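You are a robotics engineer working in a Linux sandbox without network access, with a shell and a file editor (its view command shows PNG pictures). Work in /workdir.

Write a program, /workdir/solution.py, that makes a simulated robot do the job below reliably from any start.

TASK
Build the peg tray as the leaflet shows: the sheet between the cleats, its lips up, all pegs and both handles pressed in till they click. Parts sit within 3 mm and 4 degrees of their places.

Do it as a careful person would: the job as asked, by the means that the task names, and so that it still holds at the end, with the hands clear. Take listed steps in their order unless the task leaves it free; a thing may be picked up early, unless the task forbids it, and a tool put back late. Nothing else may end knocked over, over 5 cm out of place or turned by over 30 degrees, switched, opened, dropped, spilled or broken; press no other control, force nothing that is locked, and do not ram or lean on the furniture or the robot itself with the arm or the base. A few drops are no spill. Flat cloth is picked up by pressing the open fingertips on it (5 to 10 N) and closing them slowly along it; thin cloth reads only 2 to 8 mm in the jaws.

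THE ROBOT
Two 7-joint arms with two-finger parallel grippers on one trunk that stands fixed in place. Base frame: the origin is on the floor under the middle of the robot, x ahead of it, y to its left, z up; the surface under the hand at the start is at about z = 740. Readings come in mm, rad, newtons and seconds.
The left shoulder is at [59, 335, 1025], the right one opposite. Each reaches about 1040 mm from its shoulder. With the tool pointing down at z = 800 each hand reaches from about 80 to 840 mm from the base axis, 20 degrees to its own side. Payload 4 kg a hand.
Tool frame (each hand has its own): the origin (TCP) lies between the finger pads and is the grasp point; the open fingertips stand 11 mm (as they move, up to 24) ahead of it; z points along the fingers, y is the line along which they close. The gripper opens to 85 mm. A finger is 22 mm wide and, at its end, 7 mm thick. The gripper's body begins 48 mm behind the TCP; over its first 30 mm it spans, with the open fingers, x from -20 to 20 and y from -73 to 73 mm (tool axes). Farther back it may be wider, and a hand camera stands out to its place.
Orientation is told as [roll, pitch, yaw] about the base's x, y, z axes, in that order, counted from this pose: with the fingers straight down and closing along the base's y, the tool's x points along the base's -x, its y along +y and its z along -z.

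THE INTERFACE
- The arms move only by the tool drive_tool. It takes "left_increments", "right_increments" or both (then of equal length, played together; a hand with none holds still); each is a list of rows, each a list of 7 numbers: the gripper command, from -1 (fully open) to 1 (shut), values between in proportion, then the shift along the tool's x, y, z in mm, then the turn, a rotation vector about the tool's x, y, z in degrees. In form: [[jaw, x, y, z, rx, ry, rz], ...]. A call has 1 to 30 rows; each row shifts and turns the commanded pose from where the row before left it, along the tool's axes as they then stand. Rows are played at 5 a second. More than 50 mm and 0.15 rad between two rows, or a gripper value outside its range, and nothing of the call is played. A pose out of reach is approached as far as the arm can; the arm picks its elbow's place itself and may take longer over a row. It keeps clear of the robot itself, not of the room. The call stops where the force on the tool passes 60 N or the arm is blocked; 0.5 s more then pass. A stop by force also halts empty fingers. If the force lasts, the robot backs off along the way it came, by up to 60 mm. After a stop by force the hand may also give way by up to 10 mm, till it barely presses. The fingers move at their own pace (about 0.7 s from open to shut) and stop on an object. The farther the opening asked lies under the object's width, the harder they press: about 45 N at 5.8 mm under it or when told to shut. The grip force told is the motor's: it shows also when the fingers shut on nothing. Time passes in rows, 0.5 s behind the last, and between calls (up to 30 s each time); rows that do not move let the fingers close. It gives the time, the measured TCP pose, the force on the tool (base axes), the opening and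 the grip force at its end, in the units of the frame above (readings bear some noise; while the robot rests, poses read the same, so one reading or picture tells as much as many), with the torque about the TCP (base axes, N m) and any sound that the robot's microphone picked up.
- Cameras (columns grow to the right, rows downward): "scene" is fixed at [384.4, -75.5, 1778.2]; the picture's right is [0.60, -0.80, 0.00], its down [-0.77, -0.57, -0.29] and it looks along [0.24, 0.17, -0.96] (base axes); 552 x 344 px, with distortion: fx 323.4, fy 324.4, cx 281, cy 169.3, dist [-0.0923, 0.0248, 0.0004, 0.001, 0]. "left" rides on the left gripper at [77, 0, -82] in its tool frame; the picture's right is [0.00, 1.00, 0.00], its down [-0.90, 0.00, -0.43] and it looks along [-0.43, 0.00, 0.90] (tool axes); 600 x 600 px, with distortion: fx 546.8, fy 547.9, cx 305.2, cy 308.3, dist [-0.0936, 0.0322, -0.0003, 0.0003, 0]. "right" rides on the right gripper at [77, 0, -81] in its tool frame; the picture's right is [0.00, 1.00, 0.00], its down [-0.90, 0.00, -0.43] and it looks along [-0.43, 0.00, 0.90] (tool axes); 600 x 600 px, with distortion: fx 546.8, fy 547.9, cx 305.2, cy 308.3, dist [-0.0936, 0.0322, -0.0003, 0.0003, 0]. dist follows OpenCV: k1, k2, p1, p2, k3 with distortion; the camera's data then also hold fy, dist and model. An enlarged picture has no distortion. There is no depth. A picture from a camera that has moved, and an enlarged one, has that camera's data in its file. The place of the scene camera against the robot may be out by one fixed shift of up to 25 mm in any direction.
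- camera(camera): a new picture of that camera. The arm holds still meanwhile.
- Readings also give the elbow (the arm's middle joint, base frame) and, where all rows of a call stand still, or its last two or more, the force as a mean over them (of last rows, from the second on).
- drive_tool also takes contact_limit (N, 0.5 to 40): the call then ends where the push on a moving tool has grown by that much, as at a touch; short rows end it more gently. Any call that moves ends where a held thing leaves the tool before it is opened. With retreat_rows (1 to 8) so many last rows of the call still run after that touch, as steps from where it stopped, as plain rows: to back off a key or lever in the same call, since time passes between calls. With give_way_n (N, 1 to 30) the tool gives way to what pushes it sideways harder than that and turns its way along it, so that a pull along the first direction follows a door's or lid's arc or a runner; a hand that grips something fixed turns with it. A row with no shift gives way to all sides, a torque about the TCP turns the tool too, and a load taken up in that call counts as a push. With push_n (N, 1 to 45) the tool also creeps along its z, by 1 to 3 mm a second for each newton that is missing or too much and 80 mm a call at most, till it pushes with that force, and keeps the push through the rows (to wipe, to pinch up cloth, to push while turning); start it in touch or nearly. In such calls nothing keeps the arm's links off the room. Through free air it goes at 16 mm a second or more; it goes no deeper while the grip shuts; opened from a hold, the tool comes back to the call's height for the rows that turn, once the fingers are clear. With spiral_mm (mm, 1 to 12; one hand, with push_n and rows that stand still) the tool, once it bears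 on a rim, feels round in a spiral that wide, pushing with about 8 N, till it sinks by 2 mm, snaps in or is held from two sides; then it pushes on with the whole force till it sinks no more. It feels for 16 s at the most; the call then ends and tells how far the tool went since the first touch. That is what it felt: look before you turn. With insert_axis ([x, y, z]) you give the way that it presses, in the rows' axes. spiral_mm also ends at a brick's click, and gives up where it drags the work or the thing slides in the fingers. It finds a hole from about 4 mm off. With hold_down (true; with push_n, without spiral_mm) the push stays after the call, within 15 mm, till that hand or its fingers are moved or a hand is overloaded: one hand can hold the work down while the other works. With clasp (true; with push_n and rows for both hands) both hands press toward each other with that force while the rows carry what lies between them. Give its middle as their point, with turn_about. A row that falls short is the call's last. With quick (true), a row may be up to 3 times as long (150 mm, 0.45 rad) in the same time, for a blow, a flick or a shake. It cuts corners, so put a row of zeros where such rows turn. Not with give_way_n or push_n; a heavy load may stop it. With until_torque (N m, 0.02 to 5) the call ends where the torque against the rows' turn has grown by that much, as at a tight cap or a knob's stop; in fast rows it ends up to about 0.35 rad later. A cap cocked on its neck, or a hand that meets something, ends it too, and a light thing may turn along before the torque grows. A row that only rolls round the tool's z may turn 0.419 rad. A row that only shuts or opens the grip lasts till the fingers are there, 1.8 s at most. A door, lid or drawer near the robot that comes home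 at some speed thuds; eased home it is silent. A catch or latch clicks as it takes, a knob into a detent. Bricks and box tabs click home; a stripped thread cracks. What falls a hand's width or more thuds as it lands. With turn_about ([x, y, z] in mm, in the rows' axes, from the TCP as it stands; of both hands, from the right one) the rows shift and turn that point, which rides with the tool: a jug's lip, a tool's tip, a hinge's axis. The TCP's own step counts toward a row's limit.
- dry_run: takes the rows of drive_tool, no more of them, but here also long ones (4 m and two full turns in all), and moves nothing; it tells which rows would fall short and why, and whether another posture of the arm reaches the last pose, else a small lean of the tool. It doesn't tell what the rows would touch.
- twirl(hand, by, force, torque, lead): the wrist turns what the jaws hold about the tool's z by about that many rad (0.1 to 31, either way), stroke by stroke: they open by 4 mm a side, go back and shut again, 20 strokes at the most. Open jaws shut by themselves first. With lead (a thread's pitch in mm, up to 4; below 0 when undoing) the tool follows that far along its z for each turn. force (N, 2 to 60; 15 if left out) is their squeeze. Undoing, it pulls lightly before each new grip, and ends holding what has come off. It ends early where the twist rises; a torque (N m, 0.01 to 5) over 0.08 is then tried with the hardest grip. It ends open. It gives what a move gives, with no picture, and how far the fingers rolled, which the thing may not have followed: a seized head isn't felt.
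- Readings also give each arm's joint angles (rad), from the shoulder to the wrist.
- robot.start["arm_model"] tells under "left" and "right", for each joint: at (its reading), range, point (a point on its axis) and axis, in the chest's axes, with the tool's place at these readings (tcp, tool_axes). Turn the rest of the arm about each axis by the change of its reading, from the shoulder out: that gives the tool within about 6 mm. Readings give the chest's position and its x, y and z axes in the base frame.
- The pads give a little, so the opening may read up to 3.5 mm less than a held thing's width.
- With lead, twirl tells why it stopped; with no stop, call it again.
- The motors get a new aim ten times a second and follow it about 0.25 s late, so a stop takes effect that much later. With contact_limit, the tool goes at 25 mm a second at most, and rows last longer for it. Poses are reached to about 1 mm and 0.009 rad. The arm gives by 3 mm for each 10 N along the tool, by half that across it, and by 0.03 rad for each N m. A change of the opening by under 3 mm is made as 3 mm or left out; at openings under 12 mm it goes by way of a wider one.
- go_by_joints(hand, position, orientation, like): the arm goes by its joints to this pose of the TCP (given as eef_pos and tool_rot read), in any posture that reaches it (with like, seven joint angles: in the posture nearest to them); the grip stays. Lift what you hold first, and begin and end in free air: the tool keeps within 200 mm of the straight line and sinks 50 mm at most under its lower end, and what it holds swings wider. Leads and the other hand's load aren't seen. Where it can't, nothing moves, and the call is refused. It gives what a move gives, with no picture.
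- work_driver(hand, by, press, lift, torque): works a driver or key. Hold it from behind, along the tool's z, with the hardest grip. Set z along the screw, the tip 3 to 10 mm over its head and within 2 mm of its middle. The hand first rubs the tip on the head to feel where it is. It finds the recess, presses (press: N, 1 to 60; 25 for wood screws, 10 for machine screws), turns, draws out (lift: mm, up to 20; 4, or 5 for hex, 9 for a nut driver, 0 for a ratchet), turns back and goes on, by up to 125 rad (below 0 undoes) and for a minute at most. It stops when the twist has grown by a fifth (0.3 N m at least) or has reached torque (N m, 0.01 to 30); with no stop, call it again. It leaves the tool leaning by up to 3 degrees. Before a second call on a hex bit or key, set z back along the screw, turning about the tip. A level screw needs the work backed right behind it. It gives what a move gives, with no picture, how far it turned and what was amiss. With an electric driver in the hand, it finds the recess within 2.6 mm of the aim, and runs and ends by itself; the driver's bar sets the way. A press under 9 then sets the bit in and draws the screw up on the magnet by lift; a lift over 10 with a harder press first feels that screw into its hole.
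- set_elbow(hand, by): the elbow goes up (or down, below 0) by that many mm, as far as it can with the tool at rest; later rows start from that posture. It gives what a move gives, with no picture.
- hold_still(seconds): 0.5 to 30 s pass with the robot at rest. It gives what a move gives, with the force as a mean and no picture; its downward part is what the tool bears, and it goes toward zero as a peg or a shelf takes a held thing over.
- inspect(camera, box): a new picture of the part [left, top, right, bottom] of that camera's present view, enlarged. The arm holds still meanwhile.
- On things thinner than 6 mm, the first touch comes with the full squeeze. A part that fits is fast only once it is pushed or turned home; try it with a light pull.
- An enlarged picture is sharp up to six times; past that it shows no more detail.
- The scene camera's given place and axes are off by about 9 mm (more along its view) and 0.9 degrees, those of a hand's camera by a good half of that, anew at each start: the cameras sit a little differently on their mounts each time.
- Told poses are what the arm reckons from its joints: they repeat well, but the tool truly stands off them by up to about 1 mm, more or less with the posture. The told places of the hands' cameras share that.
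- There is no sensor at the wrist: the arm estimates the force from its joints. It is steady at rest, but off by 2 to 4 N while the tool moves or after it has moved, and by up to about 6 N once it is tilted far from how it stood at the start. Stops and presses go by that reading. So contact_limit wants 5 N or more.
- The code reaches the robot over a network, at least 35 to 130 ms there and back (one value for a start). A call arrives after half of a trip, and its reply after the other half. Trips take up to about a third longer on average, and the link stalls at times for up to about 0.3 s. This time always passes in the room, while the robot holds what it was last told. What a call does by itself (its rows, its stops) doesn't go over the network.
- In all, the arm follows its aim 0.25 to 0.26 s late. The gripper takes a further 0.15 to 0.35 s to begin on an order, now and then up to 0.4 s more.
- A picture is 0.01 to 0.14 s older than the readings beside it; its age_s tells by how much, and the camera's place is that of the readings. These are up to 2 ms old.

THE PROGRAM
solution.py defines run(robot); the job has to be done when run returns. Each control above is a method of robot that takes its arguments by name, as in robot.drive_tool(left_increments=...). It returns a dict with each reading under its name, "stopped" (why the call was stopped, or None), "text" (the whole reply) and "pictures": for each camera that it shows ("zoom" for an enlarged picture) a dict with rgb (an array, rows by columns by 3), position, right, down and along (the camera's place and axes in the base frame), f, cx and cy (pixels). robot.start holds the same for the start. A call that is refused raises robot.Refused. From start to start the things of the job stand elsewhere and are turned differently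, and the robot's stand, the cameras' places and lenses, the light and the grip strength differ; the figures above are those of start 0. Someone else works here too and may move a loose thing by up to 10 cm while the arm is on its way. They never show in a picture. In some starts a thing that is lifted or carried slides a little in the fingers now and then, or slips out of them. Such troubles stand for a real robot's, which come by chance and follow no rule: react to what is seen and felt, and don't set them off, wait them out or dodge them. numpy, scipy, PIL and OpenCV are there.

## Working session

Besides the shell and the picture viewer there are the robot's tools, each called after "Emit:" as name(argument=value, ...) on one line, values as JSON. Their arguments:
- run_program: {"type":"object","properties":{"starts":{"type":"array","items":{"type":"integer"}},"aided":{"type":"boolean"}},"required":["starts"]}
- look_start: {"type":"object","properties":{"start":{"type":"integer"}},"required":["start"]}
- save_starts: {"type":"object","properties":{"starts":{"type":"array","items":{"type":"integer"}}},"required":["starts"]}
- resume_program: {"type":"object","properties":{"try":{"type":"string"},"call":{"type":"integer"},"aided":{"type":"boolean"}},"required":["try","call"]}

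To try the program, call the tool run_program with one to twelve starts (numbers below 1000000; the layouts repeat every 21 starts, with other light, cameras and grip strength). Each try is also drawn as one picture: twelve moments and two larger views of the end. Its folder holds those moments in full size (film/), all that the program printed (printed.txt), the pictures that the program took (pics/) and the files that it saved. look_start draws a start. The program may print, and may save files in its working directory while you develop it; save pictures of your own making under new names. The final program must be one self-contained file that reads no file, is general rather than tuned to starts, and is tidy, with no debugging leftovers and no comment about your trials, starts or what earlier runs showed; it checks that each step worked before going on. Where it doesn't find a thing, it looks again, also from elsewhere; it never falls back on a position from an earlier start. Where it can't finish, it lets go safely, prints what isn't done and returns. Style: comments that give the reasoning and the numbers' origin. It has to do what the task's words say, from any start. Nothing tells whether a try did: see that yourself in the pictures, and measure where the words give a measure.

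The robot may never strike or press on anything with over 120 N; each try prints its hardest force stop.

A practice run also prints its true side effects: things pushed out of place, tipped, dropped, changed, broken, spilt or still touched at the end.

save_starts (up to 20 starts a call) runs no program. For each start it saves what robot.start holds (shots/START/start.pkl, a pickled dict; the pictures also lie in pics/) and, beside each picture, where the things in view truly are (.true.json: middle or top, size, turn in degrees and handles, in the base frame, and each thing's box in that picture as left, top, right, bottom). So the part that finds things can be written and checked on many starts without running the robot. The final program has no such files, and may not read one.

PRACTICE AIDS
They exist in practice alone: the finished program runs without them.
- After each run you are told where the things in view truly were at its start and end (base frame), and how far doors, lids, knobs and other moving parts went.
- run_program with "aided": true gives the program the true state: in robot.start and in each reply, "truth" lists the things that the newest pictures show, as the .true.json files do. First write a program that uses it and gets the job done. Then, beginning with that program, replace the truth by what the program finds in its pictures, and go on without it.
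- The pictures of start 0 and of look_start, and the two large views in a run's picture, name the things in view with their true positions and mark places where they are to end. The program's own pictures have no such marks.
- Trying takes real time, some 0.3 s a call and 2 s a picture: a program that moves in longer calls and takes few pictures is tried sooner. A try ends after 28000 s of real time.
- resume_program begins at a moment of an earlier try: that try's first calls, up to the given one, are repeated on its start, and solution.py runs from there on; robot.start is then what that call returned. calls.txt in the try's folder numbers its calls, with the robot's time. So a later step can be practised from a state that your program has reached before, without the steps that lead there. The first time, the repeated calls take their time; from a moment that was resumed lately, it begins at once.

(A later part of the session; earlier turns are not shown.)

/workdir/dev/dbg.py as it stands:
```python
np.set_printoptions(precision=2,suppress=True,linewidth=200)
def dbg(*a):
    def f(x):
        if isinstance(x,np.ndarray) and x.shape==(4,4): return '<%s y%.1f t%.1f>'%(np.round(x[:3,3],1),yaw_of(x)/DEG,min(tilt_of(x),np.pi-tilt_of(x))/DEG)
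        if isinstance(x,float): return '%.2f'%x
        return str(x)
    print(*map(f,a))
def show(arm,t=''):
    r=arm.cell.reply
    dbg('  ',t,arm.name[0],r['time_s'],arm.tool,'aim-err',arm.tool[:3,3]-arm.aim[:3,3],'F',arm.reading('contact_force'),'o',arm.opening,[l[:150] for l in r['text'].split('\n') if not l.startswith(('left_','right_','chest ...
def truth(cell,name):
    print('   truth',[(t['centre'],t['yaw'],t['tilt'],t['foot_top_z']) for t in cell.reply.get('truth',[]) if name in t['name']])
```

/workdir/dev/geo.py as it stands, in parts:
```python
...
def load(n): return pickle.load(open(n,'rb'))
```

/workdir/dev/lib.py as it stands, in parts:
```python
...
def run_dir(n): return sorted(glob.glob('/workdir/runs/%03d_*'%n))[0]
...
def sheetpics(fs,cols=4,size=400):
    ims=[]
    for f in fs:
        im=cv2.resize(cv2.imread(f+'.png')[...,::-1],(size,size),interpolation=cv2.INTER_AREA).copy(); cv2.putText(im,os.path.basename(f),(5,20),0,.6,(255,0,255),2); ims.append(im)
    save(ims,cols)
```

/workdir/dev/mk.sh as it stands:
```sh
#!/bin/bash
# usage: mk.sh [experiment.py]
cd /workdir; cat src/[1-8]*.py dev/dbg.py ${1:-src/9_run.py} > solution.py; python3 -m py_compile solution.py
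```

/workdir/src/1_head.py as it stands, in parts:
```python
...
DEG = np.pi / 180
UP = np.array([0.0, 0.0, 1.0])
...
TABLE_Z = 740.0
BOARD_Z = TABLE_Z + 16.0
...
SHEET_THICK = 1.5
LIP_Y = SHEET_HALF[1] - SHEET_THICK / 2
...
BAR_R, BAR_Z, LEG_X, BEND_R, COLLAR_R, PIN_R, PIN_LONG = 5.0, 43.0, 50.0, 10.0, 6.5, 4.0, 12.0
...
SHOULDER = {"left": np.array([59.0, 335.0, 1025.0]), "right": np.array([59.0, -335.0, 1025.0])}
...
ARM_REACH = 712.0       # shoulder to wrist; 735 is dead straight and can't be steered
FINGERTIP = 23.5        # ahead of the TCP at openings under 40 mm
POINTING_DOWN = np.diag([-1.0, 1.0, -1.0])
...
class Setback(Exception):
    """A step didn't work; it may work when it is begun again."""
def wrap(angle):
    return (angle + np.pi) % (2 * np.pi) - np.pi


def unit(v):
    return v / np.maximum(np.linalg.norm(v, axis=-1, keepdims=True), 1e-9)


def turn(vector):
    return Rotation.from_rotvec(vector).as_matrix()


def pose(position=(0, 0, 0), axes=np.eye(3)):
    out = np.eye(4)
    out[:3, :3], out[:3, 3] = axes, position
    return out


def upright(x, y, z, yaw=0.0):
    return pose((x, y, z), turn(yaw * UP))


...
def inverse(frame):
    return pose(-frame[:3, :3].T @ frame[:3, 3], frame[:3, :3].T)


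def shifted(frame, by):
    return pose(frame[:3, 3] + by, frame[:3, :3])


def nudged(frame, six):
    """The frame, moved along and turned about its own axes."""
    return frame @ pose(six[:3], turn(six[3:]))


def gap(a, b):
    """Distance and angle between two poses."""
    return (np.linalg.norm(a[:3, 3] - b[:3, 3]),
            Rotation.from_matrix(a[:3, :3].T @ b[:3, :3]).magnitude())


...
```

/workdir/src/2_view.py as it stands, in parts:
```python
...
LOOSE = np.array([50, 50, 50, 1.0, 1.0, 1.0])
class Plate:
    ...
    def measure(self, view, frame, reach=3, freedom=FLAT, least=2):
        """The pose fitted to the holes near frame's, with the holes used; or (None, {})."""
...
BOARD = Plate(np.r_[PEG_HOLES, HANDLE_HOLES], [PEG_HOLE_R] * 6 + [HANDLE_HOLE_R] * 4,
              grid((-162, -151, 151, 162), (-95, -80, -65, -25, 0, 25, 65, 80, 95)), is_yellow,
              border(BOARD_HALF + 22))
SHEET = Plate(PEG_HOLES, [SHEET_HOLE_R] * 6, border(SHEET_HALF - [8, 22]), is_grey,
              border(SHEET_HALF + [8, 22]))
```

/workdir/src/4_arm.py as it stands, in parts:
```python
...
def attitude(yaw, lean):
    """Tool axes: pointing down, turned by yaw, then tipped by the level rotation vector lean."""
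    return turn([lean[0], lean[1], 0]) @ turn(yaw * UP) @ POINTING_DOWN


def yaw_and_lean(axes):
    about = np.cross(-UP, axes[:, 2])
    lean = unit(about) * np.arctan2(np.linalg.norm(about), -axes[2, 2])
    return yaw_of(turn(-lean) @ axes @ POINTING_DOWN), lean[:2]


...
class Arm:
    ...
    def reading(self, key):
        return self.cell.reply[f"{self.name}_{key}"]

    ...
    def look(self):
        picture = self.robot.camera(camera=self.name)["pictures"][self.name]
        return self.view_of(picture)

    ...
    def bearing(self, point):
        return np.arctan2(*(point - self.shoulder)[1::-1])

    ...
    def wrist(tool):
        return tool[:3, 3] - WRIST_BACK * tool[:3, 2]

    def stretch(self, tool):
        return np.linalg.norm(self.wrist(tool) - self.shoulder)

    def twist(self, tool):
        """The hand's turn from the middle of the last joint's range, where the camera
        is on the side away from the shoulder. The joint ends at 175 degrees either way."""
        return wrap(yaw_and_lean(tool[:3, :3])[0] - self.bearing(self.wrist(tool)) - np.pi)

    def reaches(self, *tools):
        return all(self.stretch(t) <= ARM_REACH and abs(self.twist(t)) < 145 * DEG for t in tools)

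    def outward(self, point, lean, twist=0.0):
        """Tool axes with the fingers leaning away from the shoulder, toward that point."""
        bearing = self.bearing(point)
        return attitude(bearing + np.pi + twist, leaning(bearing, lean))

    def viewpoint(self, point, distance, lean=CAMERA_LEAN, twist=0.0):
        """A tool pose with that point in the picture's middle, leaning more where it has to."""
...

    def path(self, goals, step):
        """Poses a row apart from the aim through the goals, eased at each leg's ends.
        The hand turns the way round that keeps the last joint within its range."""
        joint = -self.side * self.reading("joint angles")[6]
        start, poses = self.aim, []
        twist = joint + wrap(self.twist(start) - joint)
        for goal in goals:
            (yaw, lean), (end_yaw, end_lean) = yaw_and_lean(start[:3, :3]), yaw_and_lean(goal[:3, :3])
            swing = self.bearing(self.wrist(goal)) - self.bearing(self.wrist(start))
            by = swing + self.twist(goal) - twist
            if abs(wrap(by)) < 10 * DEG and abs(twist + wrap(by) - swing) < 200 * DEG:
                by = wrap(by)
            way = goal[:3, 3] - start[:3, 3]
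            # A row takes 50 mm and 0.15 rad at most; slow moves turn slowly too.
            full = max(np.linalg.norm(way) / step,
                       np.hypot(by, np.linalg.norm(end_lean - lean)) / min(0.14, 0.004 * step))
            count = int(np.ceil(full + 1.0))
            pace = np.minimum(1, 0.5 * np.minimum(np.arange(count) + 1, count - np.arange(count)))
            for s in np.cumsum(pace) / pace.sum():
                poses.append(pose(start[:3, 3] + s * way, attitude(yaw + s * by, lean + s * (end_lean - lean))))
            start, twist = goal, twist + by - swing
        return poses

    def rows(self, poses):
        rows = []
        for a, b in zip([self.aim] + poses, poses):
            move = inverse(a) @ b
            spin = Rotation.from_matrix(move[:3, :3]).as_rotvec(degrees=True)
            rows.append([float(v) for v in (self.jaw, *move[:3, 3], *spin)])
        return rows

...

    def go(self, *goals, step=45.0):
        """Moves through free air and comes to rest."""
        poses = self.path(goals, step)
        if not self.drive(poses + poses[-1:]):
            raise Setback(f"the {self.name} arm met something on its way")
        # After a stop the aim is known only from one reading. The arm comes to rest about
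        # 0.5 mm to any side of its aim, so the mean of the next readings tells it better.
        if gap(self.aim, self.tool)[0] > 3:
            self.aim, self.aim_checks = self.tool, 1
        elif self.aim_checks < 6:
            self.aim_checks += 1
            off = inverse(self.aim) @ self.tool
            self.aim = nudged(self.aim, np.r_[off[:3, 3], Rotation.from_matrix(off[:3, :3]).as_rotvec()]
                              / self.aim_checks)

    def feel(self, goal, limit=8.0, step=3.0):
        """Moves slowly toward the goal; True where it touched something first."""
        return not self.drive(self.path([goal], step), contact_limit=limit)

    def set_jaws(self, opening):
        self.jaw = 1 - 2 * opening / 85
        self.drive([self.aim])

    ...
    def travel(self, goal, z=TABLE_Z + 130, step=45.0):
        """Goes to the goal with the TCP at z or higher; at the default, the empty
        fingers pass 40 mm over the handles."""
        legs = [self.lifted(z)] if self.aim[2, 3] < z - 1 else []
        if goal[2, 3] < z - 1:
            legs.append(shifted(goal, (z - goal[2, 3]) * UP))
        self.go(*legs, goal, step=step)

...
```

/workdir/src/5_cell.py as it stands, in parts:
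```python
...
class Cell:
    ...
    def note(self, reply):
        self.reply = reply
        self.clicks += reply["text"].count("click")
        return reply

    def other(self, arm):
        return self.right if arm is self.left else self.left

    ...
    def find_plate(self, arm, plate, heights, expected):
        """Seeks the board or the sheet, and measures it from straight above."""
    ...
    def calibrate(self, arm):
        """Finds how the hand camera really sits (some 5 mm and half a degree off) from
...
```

```bash
cd /workdir && ls runs/008_start0 runs/008_start0/pics && cat runs/008_start0/printed.txt | cut -c1-220
```

```text
runs/008_start0:
calls.txt
film
film.png
pics
printed.txt
solution.py

runs/008_start0/pics:
000_left.json
000_left.png
000_right.json
000_right.png
000_scene.json
000_scene.png
005_right.json
005_right.png
007_right.json
007_right.png
010_right.json
010_right.png
012_right.json
012_right.png
015_right.json
015_right.png
017_right.json
017_right.png
020_right.json
020_right.png
022_right.json
022_right.png
026_left.json
026_left.png
029_left.json
029_left.png
031_left.json
031_left.png
034_left.json
034_left.png
036_left.json
036_left.png
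040_left.json
040_left.png
046_left.json
046_left.png
068_left.json
068_left.png
074_left.json
074_left.png
094_left.json
094_left.png
100_left.json
100_left.png
120_left.json
120_left.png
126_left.json
126_left.png
145_left.json
145_left.png
151_left.json
151_left.png
170_left.json
170_left.png
calibrated right [6.66 0.14 5.06] [-0.67 -0.41  0.52] slip 0.63 rms 0.05 [10, 10, 8, 9, 5] <[682.5 187.1 756. ] y69.7 t0.0>
calibrated left [-2.19  0.19  6.49] [0.5  0.09 0.01] slip 0.68 rms 0.07 [10, 10, 9, 10, 4] <[681.7 186.  756. ] y69.4 t0.0>
peg <[554. -53. 758.] y0.0 t0.0> 1.00
   at l 74.70 <[546.6 -46.8 786.5] y-38.0 t25.3> aim-err [ 0.57  0.01 -0.21] F [1.2, -0.7, 0.4] o 38.00 
   shut l 76.10 <[546.5 -46.7 786.5] y-38.0 t25.3> aim-err [ 0.47  0.11 -0.21] F [1.2, -0.8, 0.3] o 25.10 
held [-2.3  -0.02  2.17] 1.00
hole [ 0.46  0.32 -0.  ]
   over l 82.20 <[684.3  79.4 805. ] y-22.3 t25.4> aim-err [-0.47  0.31 -0.42] F [1.2, -2.1, -0.8] o 25.10 
   z13 h=13.1 l 84.00 <[684.4  79.3 800.5] y-22.3 t25.4> aim-err [-0.37  0.21  0.08] F [0.8, -2.8, -0.8] o 25.10 
   z11 h=10.6 l 85.40 <[684.7  79.  798. ] y-22.3 t25.4> aim-err [-0.07 -0.09 -0.42] F [-0.6, -2.3, -1.0] o 25.10 
   z9 h=9.6 l 86.80 <[684.5  79.  797. ] y-22.3 t25.4> aim-err [-0.27 -0.09  0.58] F [-0.1, -1.1, 2.3] o 25.10 
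   z6 h=8.3 l 88.40 <[684.6  79.  795.7] y-22.3 t25.5> aim-err [-0.17 -0.09  2.28] F [-0.3, -0.5, 3.8] o 25.10 
   z3 h=5.4 l 90.00 <[684.4  78.8 792.8] y-22.3 t25.5> aim-err [-0.37 -0.29  2.38] F [-0.4, -0.6, 4.4] o 25.10 
   z0 h=4.9 l 91.60 <[684.4  78.8 792.3] y-22.3 t25.6> aim-err [-0.37 -0.29  4.88] F [-1.9, 0.1, 7.6] o 25.10 
   z-2 h=4.3 l 93.00 <[684.7  79.  791.7] y-22.3 t25.6> aim-err [-0.07 -0.09  6.28] F [-2.9, 0.6, 10.0] o 25.10 
   z-4 h=3.9 l 94.40 <[684.7  79.  791.3] y-22.3 t25.7> aim-err [-0.07 -0.09  7.88] F [-3.6, 0.9, 11.4] o 25.10 
   z-6 h=3.2 l 95.80 <[684.9  78.7 790.6] y-22.3 t25.8> aim-err [ 0.13 -0.39  9.18] F [-4.6, 1.4, 13.8] o 25.10 
   z-8 h=-1.6 l 97.20 <[685.   78.8 785.8] y-22.3 t25.7> aim-err [ 0.23 -0.29  6.38] F [-3.3, 1.2, 11.1] o 25.10 ['heard: snap']
   z-10 h=-2.0 l 98.60 <[685.1  78.7 785.4] y-22.3 t25.7> aim-err [ 0.33 -0.39  7.98] F [-4.2, 1.5, 13.1] o 25.10 
   relax h=-2.0 l 99.80 <[685.2  78.7 785.4] y-22.3 t25.7> aim-err [0. 0. 0.] F [-2.2, 0.8, 9.0] o 25.10 
   truth [([683.0, 187.0, 750.0], -110.0, 0, [740.0, 760.0])]
peg <[ 554.1 -101.   758. ] y-0.0 t0.0> 1.00
   at l 107.60 <[546.7 -94.7 786.7] y-41.2 t25.7> aim-err [ 0.14 -0.23 -0.01] F [0.6, -1.8, 1.0] o 37.60 
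   shut l 108.80 <[546.7 -94.7 786.8] y-41.2 t25.7> aim-err [ 0.14 -0.23  0.09] F [0.6, -1.7, 1.0] o 25.10 
held [-2.39  0.49  1.92] 0.70
hole [ 1.23 -1.19 -0.  ]
   over l 115.10 <[595.7 111.5 805.4] y-22.5 t25.3> aim-err [ 0.11 -0.06 -0.17] F [1.2, -0.4, -0.6] o 25.10 
   z13 h=13.1 l 116.90 <[596.  111.2 800.7] y-22.5 t25.3> aim-err [ 0.43 -0.38  0.1 ] F [0.4, 0.2, -1.4] o 25.10 
   z11 h=11.0 l 118.30 <[596.1 111.3 798.6] y-22.5 t25.3> aim-err [ 0.53 -0.28 -0.  ] F [1.9, -1.1, -1.4] o 25.10 
   z9 h=10.7 l 119.70 <[596.3 111.2 798.3] y-22.5 t25.3> aim-err [ 0.73 -0.38  1.7 ] F [1.2, -0.7, 0.8] o 25.10 
   z6 h=10.6 l 121.30 <[596.3 111.1 798.2] y-22.6 t25.8> aim-err [ 0.73 -0.48  4.6 ] F [-0.5, -0.7, 5.6] o 25.10 
   z3 h=10.3 l 122.80 <[596.6 110.9 797.9] y-22.6 t25.9> aim-err [ 1.03 -0.68  7.3 ] F [-2.0, -0.5, 10.5] o 25.10 
   z0 h=10.3 l 124.50 <[596.6 110.8 797.9] y-22.6 t26.0> aim-err [ 1.03 -0.78 10.3 ] F [-4.0, 0.3, 15.4] o 25.10 
   z-2 h=10.3 l 125.80 <[596.8 110.8 797.9] y-22.6 t26.1> aim-err [ 1.23 -0.78 12.3 ] F [-5.2, 0.7, 18.4] o 25.10 
   z-4 h=10.3 l 127.20 <[597.  110.6 797.9] y-22.6 t26.2> aim-err [ 1.43 -0.98 14.3 ] F [-6.4, 1.1, 21.5] o 25.10 
   z-6 h=10.3 l 128.70 <[597.4 110.8 797.9] y-22.6 t26.3> aim-err [ 1.83 -0.78 16.3 ] F [-7.4, 1.8, 24.4] o 25.10 
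   z-8 h=10.2 l 130.10 <[597.8 110.7 797.8] y-22.6 t26.5> aim-err [ 2.23 -0.88 18.2 ] F [-7.3, 1.9, 27.1] o 25.10 
   z-10 h=10.3 l 131.50 <[598.3 110.5 797.9] y-22.6 t26.6> aim-err [ 2.73 -1.08 20.3 ] F [-8.3, 2.4, 29.9] o 25.10 
   relax h=10.3 l 132.70 <[598.5 110.4 797.9] y-22.6 t26.5> aim-err [0. 0. 0.] F [-6.3, 1.6, 25.2] o 25.10 
   truth [([683.0, 187.0, 750.0], -110.0, 0, [740.0, 760.0])]
peg <[ 553.9 -148.8  758. ] y-0.0 t0.0> 1.00
   at l 140.80 <[ 546.8 -142.   787.2] y-44.4 t25.6> aim-err [ 0.13 -0.17  0.33] F [1.9, -1.7, 0.7] o 37.60 
   shut l 142.20 <[ 546.7 -142.   787.3] y-44.4 t25.6> aim-err [ 0.03 -0.17  0.43] F [1.8, -1.6, 0.8] o 24.70 
held [-1.96  0.44  2.2 ] 1.00
hole [ 1.24 -0.57 -0.  ]
   over l 149.10 <[719.5 169.3 805.8] y-14.0 t25.6> aim-err [-0.2   0.12 -0.3 ] F [2.1, -1.2, -0.1] o 24.70 
   z13 h=12.6 l 150.80 <[719.6 169.2 800.8] y-14.0 t25.5> aim-err [-0.14  0.04 -0.35] F [2.0, 2.3, 0.7] o 24.70 
   z11 h=10.7 l 152.20 <[719.7 169.2 798.9] y-14.0 t25.5> aim-err [-0.04  0.04 -0.25] F [1.0, 0.0, 0.7] o 24.70 
   z9 h=10.0 l 153.70 <[719.9 168.9 798.2] y-14.0 t25.7> aim-err [ 0.16 -0.26  1.05] F [1.4, -0.1, 3.7] o 24.70 
   z6 h=10.0 l 155.20 <[720.1 168.8 798.2] y-14.0 t25.7> aim-err [ 0.36 -0.36  4.05] F [-0.3, 0.3, 7.4] o 24.70 
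   z3 h=10.0 l 156.80 <[720.7 168.9 798.2] y-14.0 t25.9> aim-err [ 0.96 -0.26  7.05] F [-1.9, 0.1, 11.0] o 24.70 
   z0 h=10.0 l 158.40 <[721.1 168.8 798.2] y-14.0 t26.0> aim-err [ 1.36 -0.36 10.05] F [-3.6, 0.5, 14.8] o 24.70 
   z-2 h=10.0 l 159.80 <[721.2 168.8 798.2] y-14.0 t26.2> aim-err [ 1.46 -0.36 12.05] F [-4.1, 1.4, 17.1] o 24.70 
   z-4 h=10.0 l 161.20 <[721.6 168.6 798.2] y-14.0 t26.2> aim-err [ 1.86 -0.56 14.05] F [-5.0, 1.7, 19.8] o 24.70 
   z-6 h=9.9 l 162.60 <[722.1 168.4 798.1] y-14.0 t26.3> aim-err [ 2.36 -0.76 15.95] F [-6.0, 2.0, 22.2] o 24.70 
   z-8 h=9.8 l 164.00 <[722.3 168.3 798. ] y-14.0 t26.5> aim-err [ 2.56 -0.86 17.85] F [-6.7, 1.6, 24.5] o 24.70 
   z-10 h=9.8 l 165.40 <[722.6 168.2 798. ] y-14.0 t26.6> aim-err [ 2.86 -0.96 19.85] F [-7.7, 2.0, 27.1] o 24.70 
   relax h=9.8 l 166.60 <[722.7 168.2 798. ] y-14.0 t26.6> aim-err [0. 0. 0.] F [-5.0, 1.9, 22.7] o 24.70 
   truth [([684.0, 187.0, 750.0], -110.0, 0, [740.0, 760.0])]
peg <[604.  -53.1 758. ] y-0.0 t0.0> 1.00
   at l 174.90 <[595.7 -47.3 786.1] y-35.5 t25.6> aim-err [-0.02 -0.03 -0.41] F [0.0, -2.7, -0.6] o 38.40 
   shut l 176.10 <[595.9 -47.1 786.3] y-35.5 t25.6> aim-err [ 0.18  0.17 -0.21] F [0.0, -2.7, -0.5] o 25.50 
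held [-2.34  0.1   2.32] 0.86
hole [ 1.1  -1.44 -0.  ]
   over l 182.50 <[630.8 204.5 805.4] y-12.7 t25.5> aim-err [ 0.24  0.72 -0.02] F [1.1, -2.0, 0.4] o 25.50 
   z13 h=13.0 l 184.30 <[630.4 204.3 800.4] y-12.7 t25.5> aim-err [-0.11  0.66 -0.02] F [0.8, -2.4, -0.7] o 25.50 
   z11 h=11.0 l 185.70 <[630.8 204.3 798.4] y-12.7 t25.5> aim-err [ 0.29  0.66 -0.02] F [0.7, -2.6, -1.8] o 25.50 
   z9 h=10.0 l 187.10 <[630.5 203.6 797.4] y-12.7 t25.7> aim-err [-0.01 -0.04  0.98] F [2.1, -1.4, 2.3] o 25.50 
   z6 h=10.0 l 188.70 <[630.5 203.6 797.4] y-12.7 t25.7> aim-err [-0.01 -0.04  3.98] F [-0.4, -1.0, 7.0] o 25.50 
   z3 h=10.0 l 190.30 <[630.6 203.5 797.4] y-12.7 t25.9> aim-err [ 0.09 -0.14  6.98] F [-2.3, -0.5, 11.6] o 25.50 
   z0 h=10.0 l 191.90 <[631.  203.3 797.4] y-12.7 t26.0> aim-err [ 0.49 -0.34  9.98] F [-3.6, 0.1, 16.2] o 25.50 
   z-2 h=9.7 l 193.30 <[631.1 203.2 797.1] y-12.8 t26.2> aim-err [ 0.59 -0.44 11.68] F [-4.5, -0.5, 19.1] o 25.50 
   z-4 h=9.7 l 194.70 <[631.2 203.2 797.1] y-12.8 t26.3> aim-err [ 0.69 -0.44 13.68] F [-5.6, -0.1, 22.1] o 25.50 
   z-6 h=9.7 l 196.10 <[631.4 203.1 797.1] y-12.8 t26.4> aim-err [ 0.89 -0.54 15.68] F [-6.8, 0.3, 25.2] o 25.50 
   z-8 h=9.8 l 197.70 <[632.2 203.1 797.2] y-12.8 t26.6> aim-err [ 1.69 -0.54 17.78] F [-7.2, 0.1, 27.6] o 25.50 
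   z-10 h=9.8 l 199.10 <[632.6 202.9 797.2] y-12.7 t26.8> aim-err [ 2.09 -0.74 19.78] F [-7.9, 0.4, 30.2] o 25.50 
   relax h=9.9 l 200.30 <[633.2 203.1 797.3] y-12.7 t26.7> aim-err [0. 0. 0.] F [-5.6, -0.2, 25.4] o 25.50 
   truth [([684.0, 187.0, 750.0], -110.0, 0, [740.0, 760.0])]
peg <[ 603.8 -101.1  758. ] y-0.0 t0.0> 1.00
   at l 209.20 <[595.8 -95.1 786.8] y-38.8 t25.2> aim-err [-0.07 -0.23  0.06] F [1.4, 0.6, 1.3] o 38.00 
   shut l 210.60 <[595.8 -95.1 786.9] y-38.8 t25.2> aim-err [-0.07 -0.23  0.16] F [1.4, 0.5, 1.4] o 25.10 
held [-2.13  0.73  2.26] 1.00
hole [ 1.2  -0.57 -0.  ]
   over l 217.70 <[754.3 260.7 804.9] y-5.8 t25.5> aim-err [-0.26  0.14 -0.75] F [-0.2, 0.4, -1.8] o 25.10 
   z13 h=12.6 l 219.50 <[754.6 260.7 800.4] y-5.8 t25.5> aim-err [-0.02  0.17 -0.4 ] F [0.2, 0.1, -0.3] o 25.10 
   z11 h=10.2 l 220.90 <[755.  260.7 798. ] y-5.8 t25.5> aim-err [ 0.38  0.17 -0.8 ] F [-1.2, 0.0, 0.4] o 25.10 
   z9 h=9.9 l 222.30 <[755.4 260.6 797.7] y-5.8 t25.6> aim-err [0.78 0.07 0.9 ] F [-0.7, -0.1, 2.7] o 25.10 
   z6 h=9.8 l 223.90 <[755.6 260.7 797.6] y-5.8 t25.6> aim-err [0.98 0.17 3.8 ] F [-2.3, 0.0, 5.8] o 25.10 
   z3 h=9.7 l 225.50 <[756.  260.6 797.5] y-5.7 t25.9> aim-err [1.38 0.07 6.7 ] F [-1.7, 0.3, 8.7] o 25.10 
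   z0 h=9.7 l 227.10 <[756.1 260.6 797.5] y-5.7 t26.0> aim-err [1.48 0.07 9.7 ] F [-3.5, 0.7, 12.5] o 25.10 
   z-2 h=9.8 l 228.50 <[756.1 260.5 797.6] y-5.8 t26.1> aim-err [ 1.48 -0.03 11.8 ] F [-4.9, 0.8, 15.1] o 25.10 
   z-4 h=9.7 l 229.90 <[756.5 260.5 797.5] y-5.8 t26.2> aim-err [ 1.88 -0.03 13.7 ] F [-6.2, 0.9, 17.4] o 25.10 
   z-6 h=9.7 l 231.30 <[757.4 260.6 797.5] y-5.7 t26.4> aim-err [ 2.78  0.07 15.7 ] F [-6.0, 1.3, 20.0] o 25.10 
   z-8 h=9.7 l 232.80 <[757.5 260.6 797.5] y-5.8 t26.6> aim-err [ 2.88  0.07 17.7 ] F [-6.2, 1.3, 22.3] o 25.10 
   z-10 h=9.6 l 234.20 <[757.6 260.6 797.4] y-5.8 t26.7> aim-err [ 2.98  0.07 19.6 ] F [-7.3, 1.5, 24.7] o 25.10 
   relax h=9.7 l 235.30 <[757.8 260.6 797.5] y-5.8 t26.6> aim-err [0. 0. 0.] F [-5.6, 1.2, 20.8] o 25.10 
   truth [([684.0, 187.0, 750.0], -110.0, 0, [740.0, 760.0])]
```

View /workdir/start0/pics/000_scene.png

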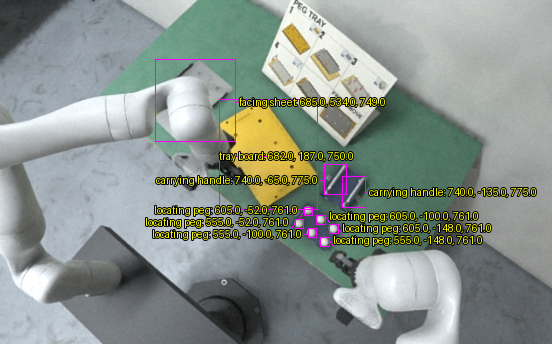

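```bash
cd /workdir && cat > /tmp/t.py <<'E'
exec(open('dev/lib.py').read())
sheetpics([run_dir(8)+'/pics/'+n for n in ('040_left','046_left','074_left','170_left')],2,600)
E
python3 /tmp/t.py
```

```text
(no output)
```

View /tmp/a.png

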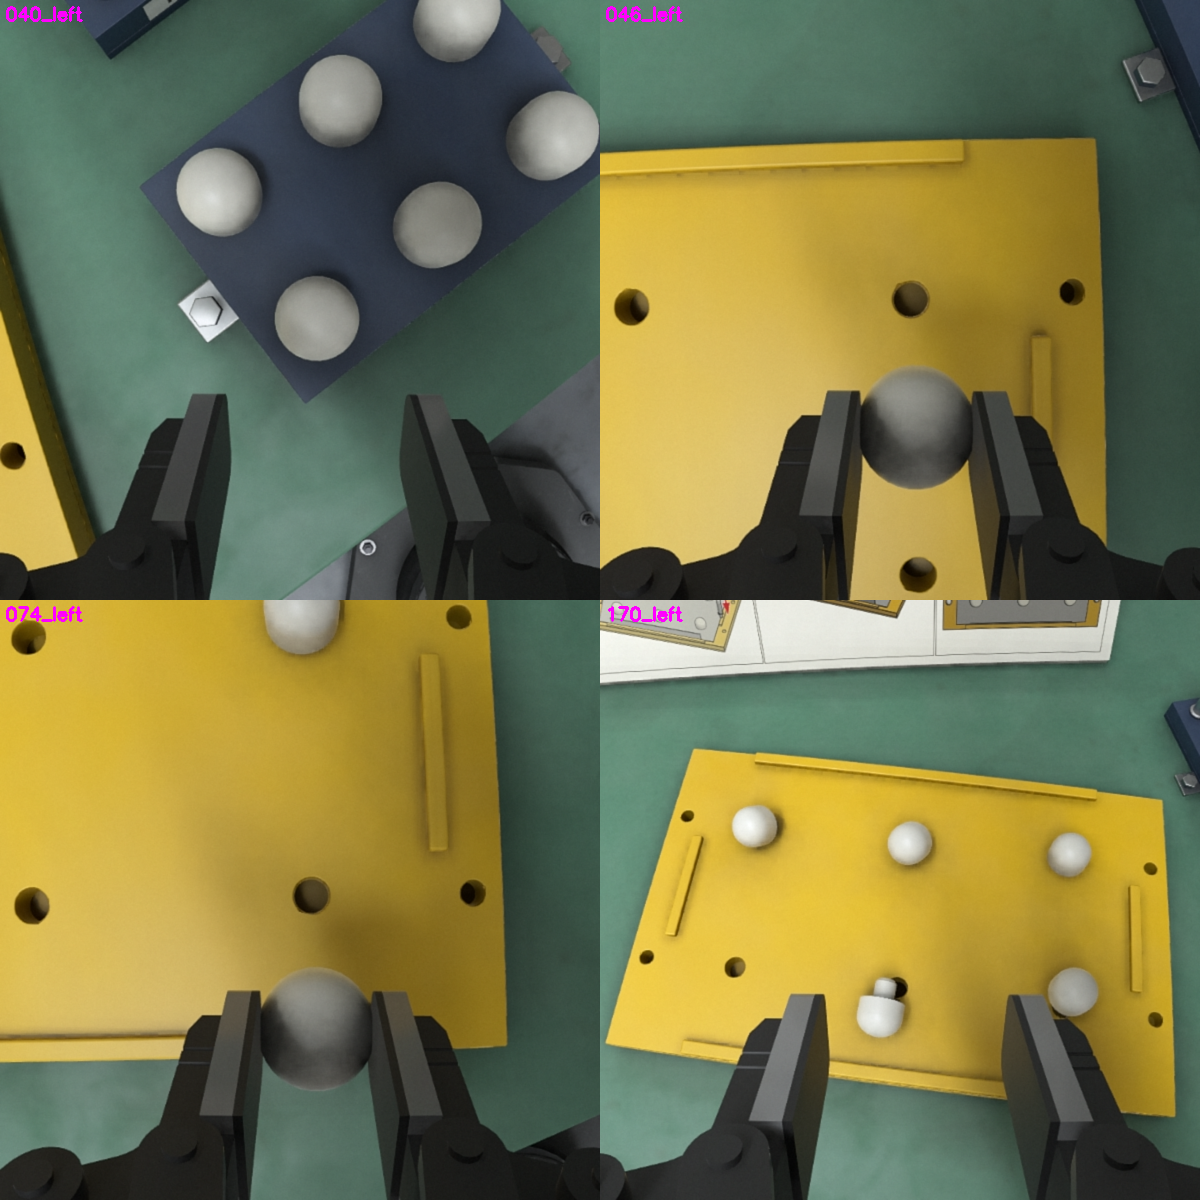

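```bash
cd /workdir && ls shots/0 shots/0/pics && python3 - <<'E'
import json,glob
print(json.load(open(glob.glob('shots/0/pics/*scene.true.json')[0])))
E
```

```text
shots/0:
pics
start.pkl

shots/0/pics:
000_left.json
000_left.png
000_left.true.json
000_right.json
000_right.png
000_right.true.json
000_scene.json
000_scene.png
000_scene.true.json
{'time_s': 0.0, 'things': [{'name': 'tray board', 'centre': [682.0, 187.0, 750.0], 'size': [336.0, 210.0, 20.0], 'yaw': -110.0, 'tilt': 0, 'foot_top_z': [740.0, 760.0], 'box': [219, 99, 317, 209]}, {'name': 'facing sheet', 'centre': [685.0, 534.0, 749.0], 'size': [280.0, 190.0, 18.0], 'yaw': 174.0, 'tilt': 0, 'foot_top_z': [740.0, 758.0], 'box': [155, 59, 235, 141]}, {'name': 'locating peg', 'centre': [555.0, -52.0, 761.0], 'size': [26.0, 26.0, 33.0], 'yaw': -90.0, 'tilt': 0, 'foot_top_z': [745.0, 778.0], 'box': [295, 219, 303, 228]}, {'name': 'locating peg', 'centre': [555.0, -100.0, 761.0], 'size': [26.0, 26.0, 33.0], 'yaw': -90.0, 'tilt': 0, 'foot_top_z': [745.0, 778.0], 'box': [308, 228, 316, 237]}, {'name': 'locating peg', 'centre': [555.0, -148.0, 761.0], 'size': [26.0, 26.0, 33.0], 'yaw': -90.0, 'tilt': 0, 'foot_top_z': [745.0, 778.0], 'box': [320, 237, 329, 246]}, {'name': 'locating peg', 'centre': [605.0, -52.0, 761.0], 'size': [26.0, 26.0, 33.0], 'yaw': -90.0, 'tilt': 0, 'foot_top_z': [745.0, 778.0], 'box': [304, 207, 312, 215]}, {'name': 'locating peg', 'centre': [605.0, -100.0, 761.0], 'size': [26.0, 26.0, 33.0], 'yaw': -90.0, 'tilt': 0, 'foot_top_z': [745.0, 778.0], 'box': [316, 215, 325, 224]}, {'name': 'locating peg', 'centre': [605.0, -148.0, 761.0], 'size': [26.0, 26.0, 33.0], 'yaw': -90.0, 'tilt': 0, 'foot_top_z': [745.0, 778.0], 'box': [329, 224, 338, 233]}, {'name': 'carrying handle', 'centre': [740.0, -65.0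, 775.0], 'size': [13.0, 113.0, 60.0], 'yaw': -90.0, 'tilt': 0, 'foot_top_z': [745.0, 805.0], 'box': [324, 164, 346, 194]}, {'name': 'carrying handle', 'centre': [740.0, -135.0, 775.0], 'size': [13.0, 113.0, 60.0], 'yaw': -90.0, 'tilt': 0, 'foot_top_z': [745.0, 805.0], 'box': [342, 176, 365, 207]}]}
```

```bash
cd /workdir && cat > dev/lay.py <<'E'
exec(open('/workdir/dev/lib.py').read())
def layouts():
    out=[]
    for s in range(20):
        th={}
        for f in glob.glob(f'/workdir/shots/{s}/pics/*.true.json'):
            for t in json.load(open(f))['things']: th[(t['name'],tuple(t['centre']))]=t
        g=lambda n:[t for t in th.values() if n in t['name']]
        out.append(dict(board=g('board'),sheet=g('sheet'),pegs=g('peg'),handles=g('handle')))
    return out
class FakeArm(Arm):
    def __init__(s,n): s.name=n; s.shoulder=SHOULDER[n]; s.side=1 if n=='left' else -1
E
cat > /tmp/t.py <<'E'
exec(open('dev/lay.py').read())
arms=[FakeArm('left'),FakeArm('right')]
def best(H,T):
    res=[]
    for arm in arms:
      for flip in (0,np.pi):
        for tf in (0,np.pi):
          for a in range(-50,51,5):
            for b in range(-45,46,5):
                if np.hypot(a,b)>55: continue
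                ax=turn([b*DEG,0,0])@turn([0,a*DEG,0])@turn(tf*UP)@POINTING_DOWN
                G=pose(BAR_Z*UP-12*ax[:,2],ax)
                t1=H@G; t2=T@upright(0,0,0,flip)@G
                if arm.reaches(shifted(t1,30*UP),shifted(t2,30*UP)): res.append((round(np.hypot(a,1.3*b)),arm.name[0],a,b,round(arm.twist(t1)/DEG),round(arm.twist(t2)/DEG)))
    return min(res) if res else None
for s,L in enumerate(layouts()):
    if not L['board']: print(s,'no board'); continue
    b=L['board'][0]; B=upright(*b['centre'][:2],BOARD_Z,b['yaw']*DEG)
    print(s,b['centre'][:2],b['yaw'],[t['centre'][:2] for t in L['handles']],[(t['centre'][:2],t['yaw']) for t in L['sheet']])
    for e in (-1,1):
        T=B@upright(157*e,0,0,np.pi/2)
        print('    ',T[:2,3].round(),[best(upright(*h['centre'][:2],757),T) for h in L['handles']])
E
python3 /tmp/t.py
```

```text
0 [682.0, 187.0] -110.0 [[740.0, -65.0], [740.0, -135.0]] [([685.0, 534.0], 174.0)]
     [736. 335.] [(20, 'l', -20, 0, 35, -24), (26, 'l', -25, -5, 40, -26)]
     [628.  39.] [(8, 'r', -5, 5, -21, -54), (5, 'r', -5, 0, -17, -55)]
1 [651.0, 194.0] -82.0 [[740.0, -65.0], [740.0, -135.0]] [([670.0, 601.0], 67.0)]
     [629. 349.] [(20, 'l', -20, 0, -145, 5), (26, 'l', -25, -5, 40, 6)]
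     [673.  39.] [(8, 'r', -5, 5, -21, -22), (5, 'r', -5, 0, -17, -24)]
2 [705.0, 181.0] 1.0 [[740.0, -115.0], [740.0, -185.0]] [([738.0, 419.0], -179.0)]
     [548. 178.] [(5, 'r', -5, 0, -19, 46), (5, 'r', -5, 0, -13, 46)]
     [862. 184.] [(34, 'l', -10, -25, 29, 111), (42, 'l', -15, -30, -145, -65)]
3 [693.0, 244.0] 170.0 [[740.0, -65.0], [740.0, -135.0]] [([705.0, 599.0], -128.0)]
     [848. 217.] [(28, 'l', -10, -20, 27, 95), (30, 'l', -15, -20, 34, 98)]
     [538. 271.] [(15, 'r', -15, 0, -24, 32), (15, 'r', -15, 0, -18, 32)]
4 [669.0, 129.0] -99.0 [[740.0, -115.0], [740.0, -185.0]] [([792.0, 478.0], -1.0)]
     [694. 284.] [(24, 'l', -20, -10, 37, -9), (32, 'l', -25, -15, 43, -11)]
     [644. -26.] [(5, 'r', -5, 0, -19, -38), (0, 'r', 0, 0, -12, -37)]
5 [671.0, 146.0] -2.0 [[740.0, -165.0], [740.0, -235.0]] [([744.0, 428.0], -3.0)]
     [514. 151.] [(5, 'r', -5, 0, -15, -140), (0, 'r', 0, 0, -8, -139)]
     [828. 141.] [(36, 'l', -15, -25, -145, -65), (44, 'l', -20, -30, -138, -61)]
6 [679.0, 174.0] 145.0 [[740.0, -65.0], [740.0, -135.0]] [([732.0, 572.0], -170.0)]
     [808.  84.] [(22, 'l', -10, -15, 28, 77), (28, 'l', -20, -15, -143, -97)]
     [550. 264.] [(15, 'r', -15, 0, -24, 5), (15, 'r', -15, 0, -18, 5)]
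7 [698.0, 247.0] -18.0 [[740.0, -15.0], [740.0, -85.0]] [([727.0, 528.0], 173.0)]
     [549. 296.] [(15, 'l', -15, 0, 30, -112), (20, 'l', -15, -10, 33, -109)]
     [847. 198.] [(26, 'l', -5, -20, 21, 84), (28, 'l', -10, -20, 28, 87)]
8 [738.0, 173.0] -22.0 [[790.0, -115.0], [790.0, -185.0]] [([758.0, 534.0], -41.0)]
     [592. 232.] [(15, 'r', -15, 0, -19, 24), (15, 'r', -15, 0, -13, 24)]
     [884. 114.] [(44, 'l', -20, -30, 31, 96), (46, 'l', -25, -30, -141, -81)]
9 [639.0, 195.0] -81.0 [[740.0, -65.0], [740.0, -135.0]] [([694.0, 549.0], 9.0)]
     [614. 350.] [(20, 'l', -20, 0, -145, 6), (26, 'l', -25, -5, -140, 9)]
     [664.  40.] [(8, 'r', -5, 5, -21, -22), (5, 'r', -5, 0, -17, -24)]
10 [682.0, 126.0] 10.0 [[740.0, -115.0], [740.0, -185.0]] [([687.0, 440.0], 16.0)]
     [527.  99.] [(5, 'r', -5, 0, -19, -125), (0, 'r', 0, 0, -12, -123)]
     [837. 153.] [(34, 'l', -10, -25, 29, 124), (42, 'l', -15, -30, -145, -52)]
11 [743.0, 156.0] 15.0 [[790.0, -115.0], [790.0, -185.0]] [([771.0, 458.0], 21.0)]
     [591. 115.] [(15, 'r', -15, 0, -19, 71), (10, 'r', -10, 0, -13, 69)]
     [895. 197.] [(56, 'l', -50, 20, -142, 89), None]
12 [711.0, 255.0] -92.0 [[740.0, -65.0], [740.0, -135.0]] [([738.0, 602.0], 6.0)]
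     [716. 412.] [(20, 'l', -20, 0, 35, -10), (26, 'l', -25, -5, 40, -12)]
     [706.  98.] [(16, 'r', -15, 5, -23, -39), (16, 'r', -15, 5, -17, -39)]
13 [719.0, 179.0] 102.0 [[740.0, -65.0], [740.0, -135.0]] [([725.0, 514.0], -14.0)]
     [752.  25.] [(15, 'r', -15, 0, -24, -17), (15, 'r', -15, 0, -18, -17)]
     [686. 333.] [(20, 'l', -20, 0, 35, 15), (26, 'l', -25, -5, 40, 14)]
14 [694.0, 180.0] 7.0 [[740.0, -15.0], [740.0, -85.0]] [([692.0, 449.0], 175.0)]
     [538. 161.] [(12, 'r', -10, 5, -26, 56), (5, 'r', -5, 0, -21, 53)]
     [850. 199.] [(32, 'l', -25, 15, 35, -86), (34, 'l', -10, -25, 27, 117)]
15 [737.0, 67.0] 97.0 [[740.0, -165.0], [740.0, -235.0]] [([686.0, 496.0], -44.0)]
     [756. -89.] [(10, 'r', -10, 0, -15, -13), (10, 'r', -10, 0, -9, -13)]
     [718. 223.] [(31, 'l', -30, -5, 44, 21), (33, 'r', -30, 10, -8, -40)]
16 [699.0, 248.0] 7.0 [[740.0, -65.0], [740.0, -135.0]] [([698.0, 619.0], 36.0)]
     [543. 229.] [(12, 'r', -10, -5, -25, 50), (12, 'r', -10, -5, -20, 50)]
     [855. 267.] [(33, 'l', -5, -25, 23, 108), (36, 'l', -15, -25, 33, 114)]
17 [686.0, 162.0] -10.0 [[740.0, -15.0], [740.0, -85.0]] [([660.0, 575.0], -112.0)]
     [531. 189.] [(12, 'r', -10, 5, -26, 36), (5, 'r', -5, 0, -21, 33)]
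     [841. 135.] [(26, 'l', -5, -20, 21, 98), (34, 'l', -10, -25, 27, 102)]
18 [677.0, 202.0] 71.0 [[740.0, -65.0], [740.0, -135.0]] [([709.0, 561.0], -177.0)]
     [626.  54.] [(8, 'r', -5, 5, -21, -54), (5, 'r', -5, 0, -17, -55)]
     [728. 350.] [(20, 'l', -20, 0, 35, -24), (26, 'l', -25, -5, 40, -27)]
19 [713.0, 188.0] -61.0 [[740.0, -65.0], [740.0, -135.0]] [([667.0, 532.0], -11.0)]
     [637. 325.] [(20, 'l', -20, 0, -145, -144), (26, 'l', -25, -5, -140, -143)]
     [789.  51.] [(20, 'l', -15, -10, 31, 54), (25, 'r', -25, 0, -20, 1)]
```

```bash
cd /workdir && python3 - <<'E'
import re
s=open('src/4_arm.py').read()
old=s[s.index("    def twist(self, tool):"):s.index("    def outward(self")]
new='''    def twist(self, tool):
        """The hand's turn from the middle of the last joint's range, where the camera is on
        the side away from the shoulder. The joint ends at 175 degrees either way, and the
        elbow's place adds up to some 20."""
        x, y, _ = (self.wrist(tool) - self.shoulder) @ tool[:3, :3]
        return np.arctan2(y, x)

    def reaches(self, *tools):
        return all(self.stretch(t) <= ARM_REACH and abs(self.twist(t)) < 150 * DEG for t in tools)

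'''
s=s.replace(old,new)
old=s[s.index("    def path(self, goals, step):"):s.index("    def rows(self, poses):")]
new='''    def leg(self, start, goal, twist, grip):
        """The way between two poses as a function of 0 to 1. The hand turns the way round that
        keeps the last joint (now at twist) in its range, and draws in where it would overreach.
        With a grip, the held part goes straight and stays level."""
        held = POINTING if grip is None else grip
        a, b = start @ held, goal @ held
        (yaw, lean), (end_yaw, end_lean) = (yaw_and_lean(f[:3, :3] @ POINTING_DOWN) for f in (a, b))
        needed = self.bearing(self.wrist(goal)) - self.bearing(self.wrist(start)) + self.twist(goal) - twist
        by = wrap(end_yaw - yaw)
        if abs(by) > 10 * DEG:
            by = needed + wrap(by - needed)
        limit = max(ARM_REACH, self.stretch(start), self.stretch(goal)) + 3

        def at(s):
            axes = attitude(yaw + s * by, lean + s * (end_lean - lean)) @ POINTING_DOWN
            tool = pose(a[:3, 3] + s * (b - a)[:3, 3], axes) @ inverse(held)
            inward = unit((self.shoulder - self.wrist(tool)) * [1, 1, 0])
            return shifted(tool, max(self.stretch(tool) - limit, 0) * inward)
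        return at

    def path(self, goals, step, grip=None):
        """Poses a row apart from the aim through the goals, eased at each leg's ends."""
        joint = -self.side * self.reading("joint angles")[6]
        start, poses = self.aim, []
        twist = joint + wrap(self.twist(start) - joint)
        for goal in goals:
            at, shares = self.leg(start, goal, twist, grip), np.linspace(0, 1, 21)
            gaps = np.array([gap(at(a), at(b)) for a, b in zip(shares, shares[1:])])
            # A row takes 50 mm and 0.15 rad at most; slow moves turn slowly too.
            rows = np.r_[0, np.cumsum((gaps / [step, min(0.135, 0.004 * step)]).max(1) + 1e-9)]
            count = int(np.ceil(rows[-1] + 1.0))
            pace = np.minimum(1, 0.5 * np.minimum(np.arange(count) + 1, count - np.arange(count)))
            poses += [at(s) for s in np.interp(np.cumsum(pace) / pace.sum() * rows[-1], rows, shares)]
            start, twist = goal, self.twist(goal)
        return poses

'''
s=s.replace(old,new)
s=s.replace('''    def go(self, *goals, step=45.0):
        """Moves through free air and comes to rest."""
        poses = self.path(goals, step)''','''    def go(self, *goals, step=45.0, grip=None):
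        """Moves through free air and comes to rest."""
        poses = self.path(goals, step, grip)''')
s=s.replace("held = POINTING if grip is None else grip","held = pose(axes=POINTING_DOWN) if grip is None else grip")
open('src/4_arm.py','w').write(s)
s=open('src/5_cell.py').read()
s=s.replace('count("click")','count("snap")')
open('src/5_cell.py','w').write(s)
E
cat > src/6_sheet.py <<'E'


# ---------------------------------------------------------------- the sheet

def lip_grip(side, flip, lean):
    """The tool in the sheet's frame, gripping the middle of a lip. The fingers' lowest corner
    is 6.5 mm over the sheet's underside, to clear the 4 mm cleat beside the lip."""
    axes = turn([0, lean, 0]) @ turn(flip * UP) @ POINTING_DOWN
    tip = np.array([0, side * LIP_Y, 6.5 + 11 * abs(np.sin(lean))])
    return pose(tip - FINGERTIP * axes[:, 2], axes)


def plan_sheet(cell, sheet):
    """The arm, its place on the sheet, and the sheet's half turn on the board: the grip
    that leans and turns least and stays out of the other hand's line of sight."""
    plans = []
    for arm, side, flip, half, lean in itertools.product(
            (cell.left, cell.right), (-1, 1), (0, np.pi), (0, np.pi), np.arange(-30, 31, 5) * DEG):
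        hold = lip_grip(side, flip, lean)
        pick, place = sheet @ hold, cell.board @ upright(0, 0, 0, half) @ hold
        if arm.reaches(shifted(pick, 60 * UP), shifted(place, 60 * UP)):
            in_sight = unit(cell.other(arm).shoulder - cell.board[:3, 3]) @ (place - cell.board)[:3, 3] / LIP_Y
            cost = abs(lean) + 0.1 * abs(arm.twist(pick) - arm.twist(place)) + 0.15 * in_sight
            plans.append((cost, arm, hold, half))
    if not plans:
        raise Setback("the sheet is out of reach")
    return min(plans, key=lambda plan: plan[0])[1:]


def measure_sheet(view, guess, reach):
    """The pose of the sheet's underside from its holes, which are seen on its top; or None."""
    top = SHEET.measure(view, nudged(guess, [0, 0, SHEET_THICK, 0, 0, 0]), reach, LOOSE, 4)[0]
    if top is not None and reach > 3:
        top = SHEET.measure(view, top, 2, LOOSE, 4)[0]
    return None if top is None else nudged(top, [0, 0, -SHEET_THICK, 0, 0, 0])


def lay_sheet(cell):
    arm = cell.left
    top, _ = cell.find_plate(arm, SHEET, [TABLE_Z + SHEET_THICK], np.array([720, 520, TABLE_Z]))
    sheet = shifted(top, -SHEET_THICK * UP)
    arm, hold, half = plan_sheet(cell, sheet)
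    eye = cell.other(arm)
    dbg("sheet", sheet, "plan", arm.name, hold, half)
    eye.travel(eye.viewpoint(cell.board[:3, 3], 430))
    board = BOARD.measure(eye.look(), cell.board, 5, LOOSE, 5)[0]
    dbg("board", board, cell.board)
    pick = sheet @ hold
    arm.travel(shifted(pick, 60 * UP))
    arm.set_jaws(25)
    view = arm.look()
    arm.go(pick, step=12)
    arm.set_jaws(0)
    show(arm, "shut")
    grip = inverse(arm.aim) @ sheet
    arm.go(shifted(arm.aim, 55 * UP), step=10)
    show(arm, "lifted")
    goal = board @ upright(0, 0, 0, half)
    arm.go(shifted(goal, 45 * UP) @ inverse(grip), step=20, grip=grip)
    show(arm, "carried")
    arm.look()
    for height in (14, 8, 7, 7):
        view = eye.look()
        seen = measure_sheet(view, arm.tool @ grip, 12)
        dbg("sheet in board", inverse(goal) @ seen, "slid", inverse(arm.tool @ grip) @ seen)
        grip = inverse(arm.tool) @ seen
        arm.go(shifted(goal, height * UP) @ inverse(grip), step=8, grip=grip)
        show(arm)
    touched = arm.feel(shifted(arm.aim, -12 * UP), 6, 1.5)
    show(arm, f"down {touched}")
    dbg("sheet in board", inverse(goal) @ measure_sheet(eye.look(), goal, 5))
    arm.look()
    arm.set_jaws(16)
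    arm.go(shifted(arm.aim, 60 * UP), step=15)
    dbg("sheet in board", inverse(goal) @ measure_sheet(eye.look(), goal, 5))
    arm.look()
E
cat > dev/e2.py <<'E'
def run(robot):
    c=Cell(robot)
    c.calibrate(c.right); c.calibrate(c.left)
    lay_sheet(c)
    import pickle; pickle.dump((c.board,c.left.mount,c.right.mount,c.left.mount_error,c.right.mount_error),open('state.pkl','wb'))
E
dev/mk.sh dev/e2.py
```

```text
(no output)
```

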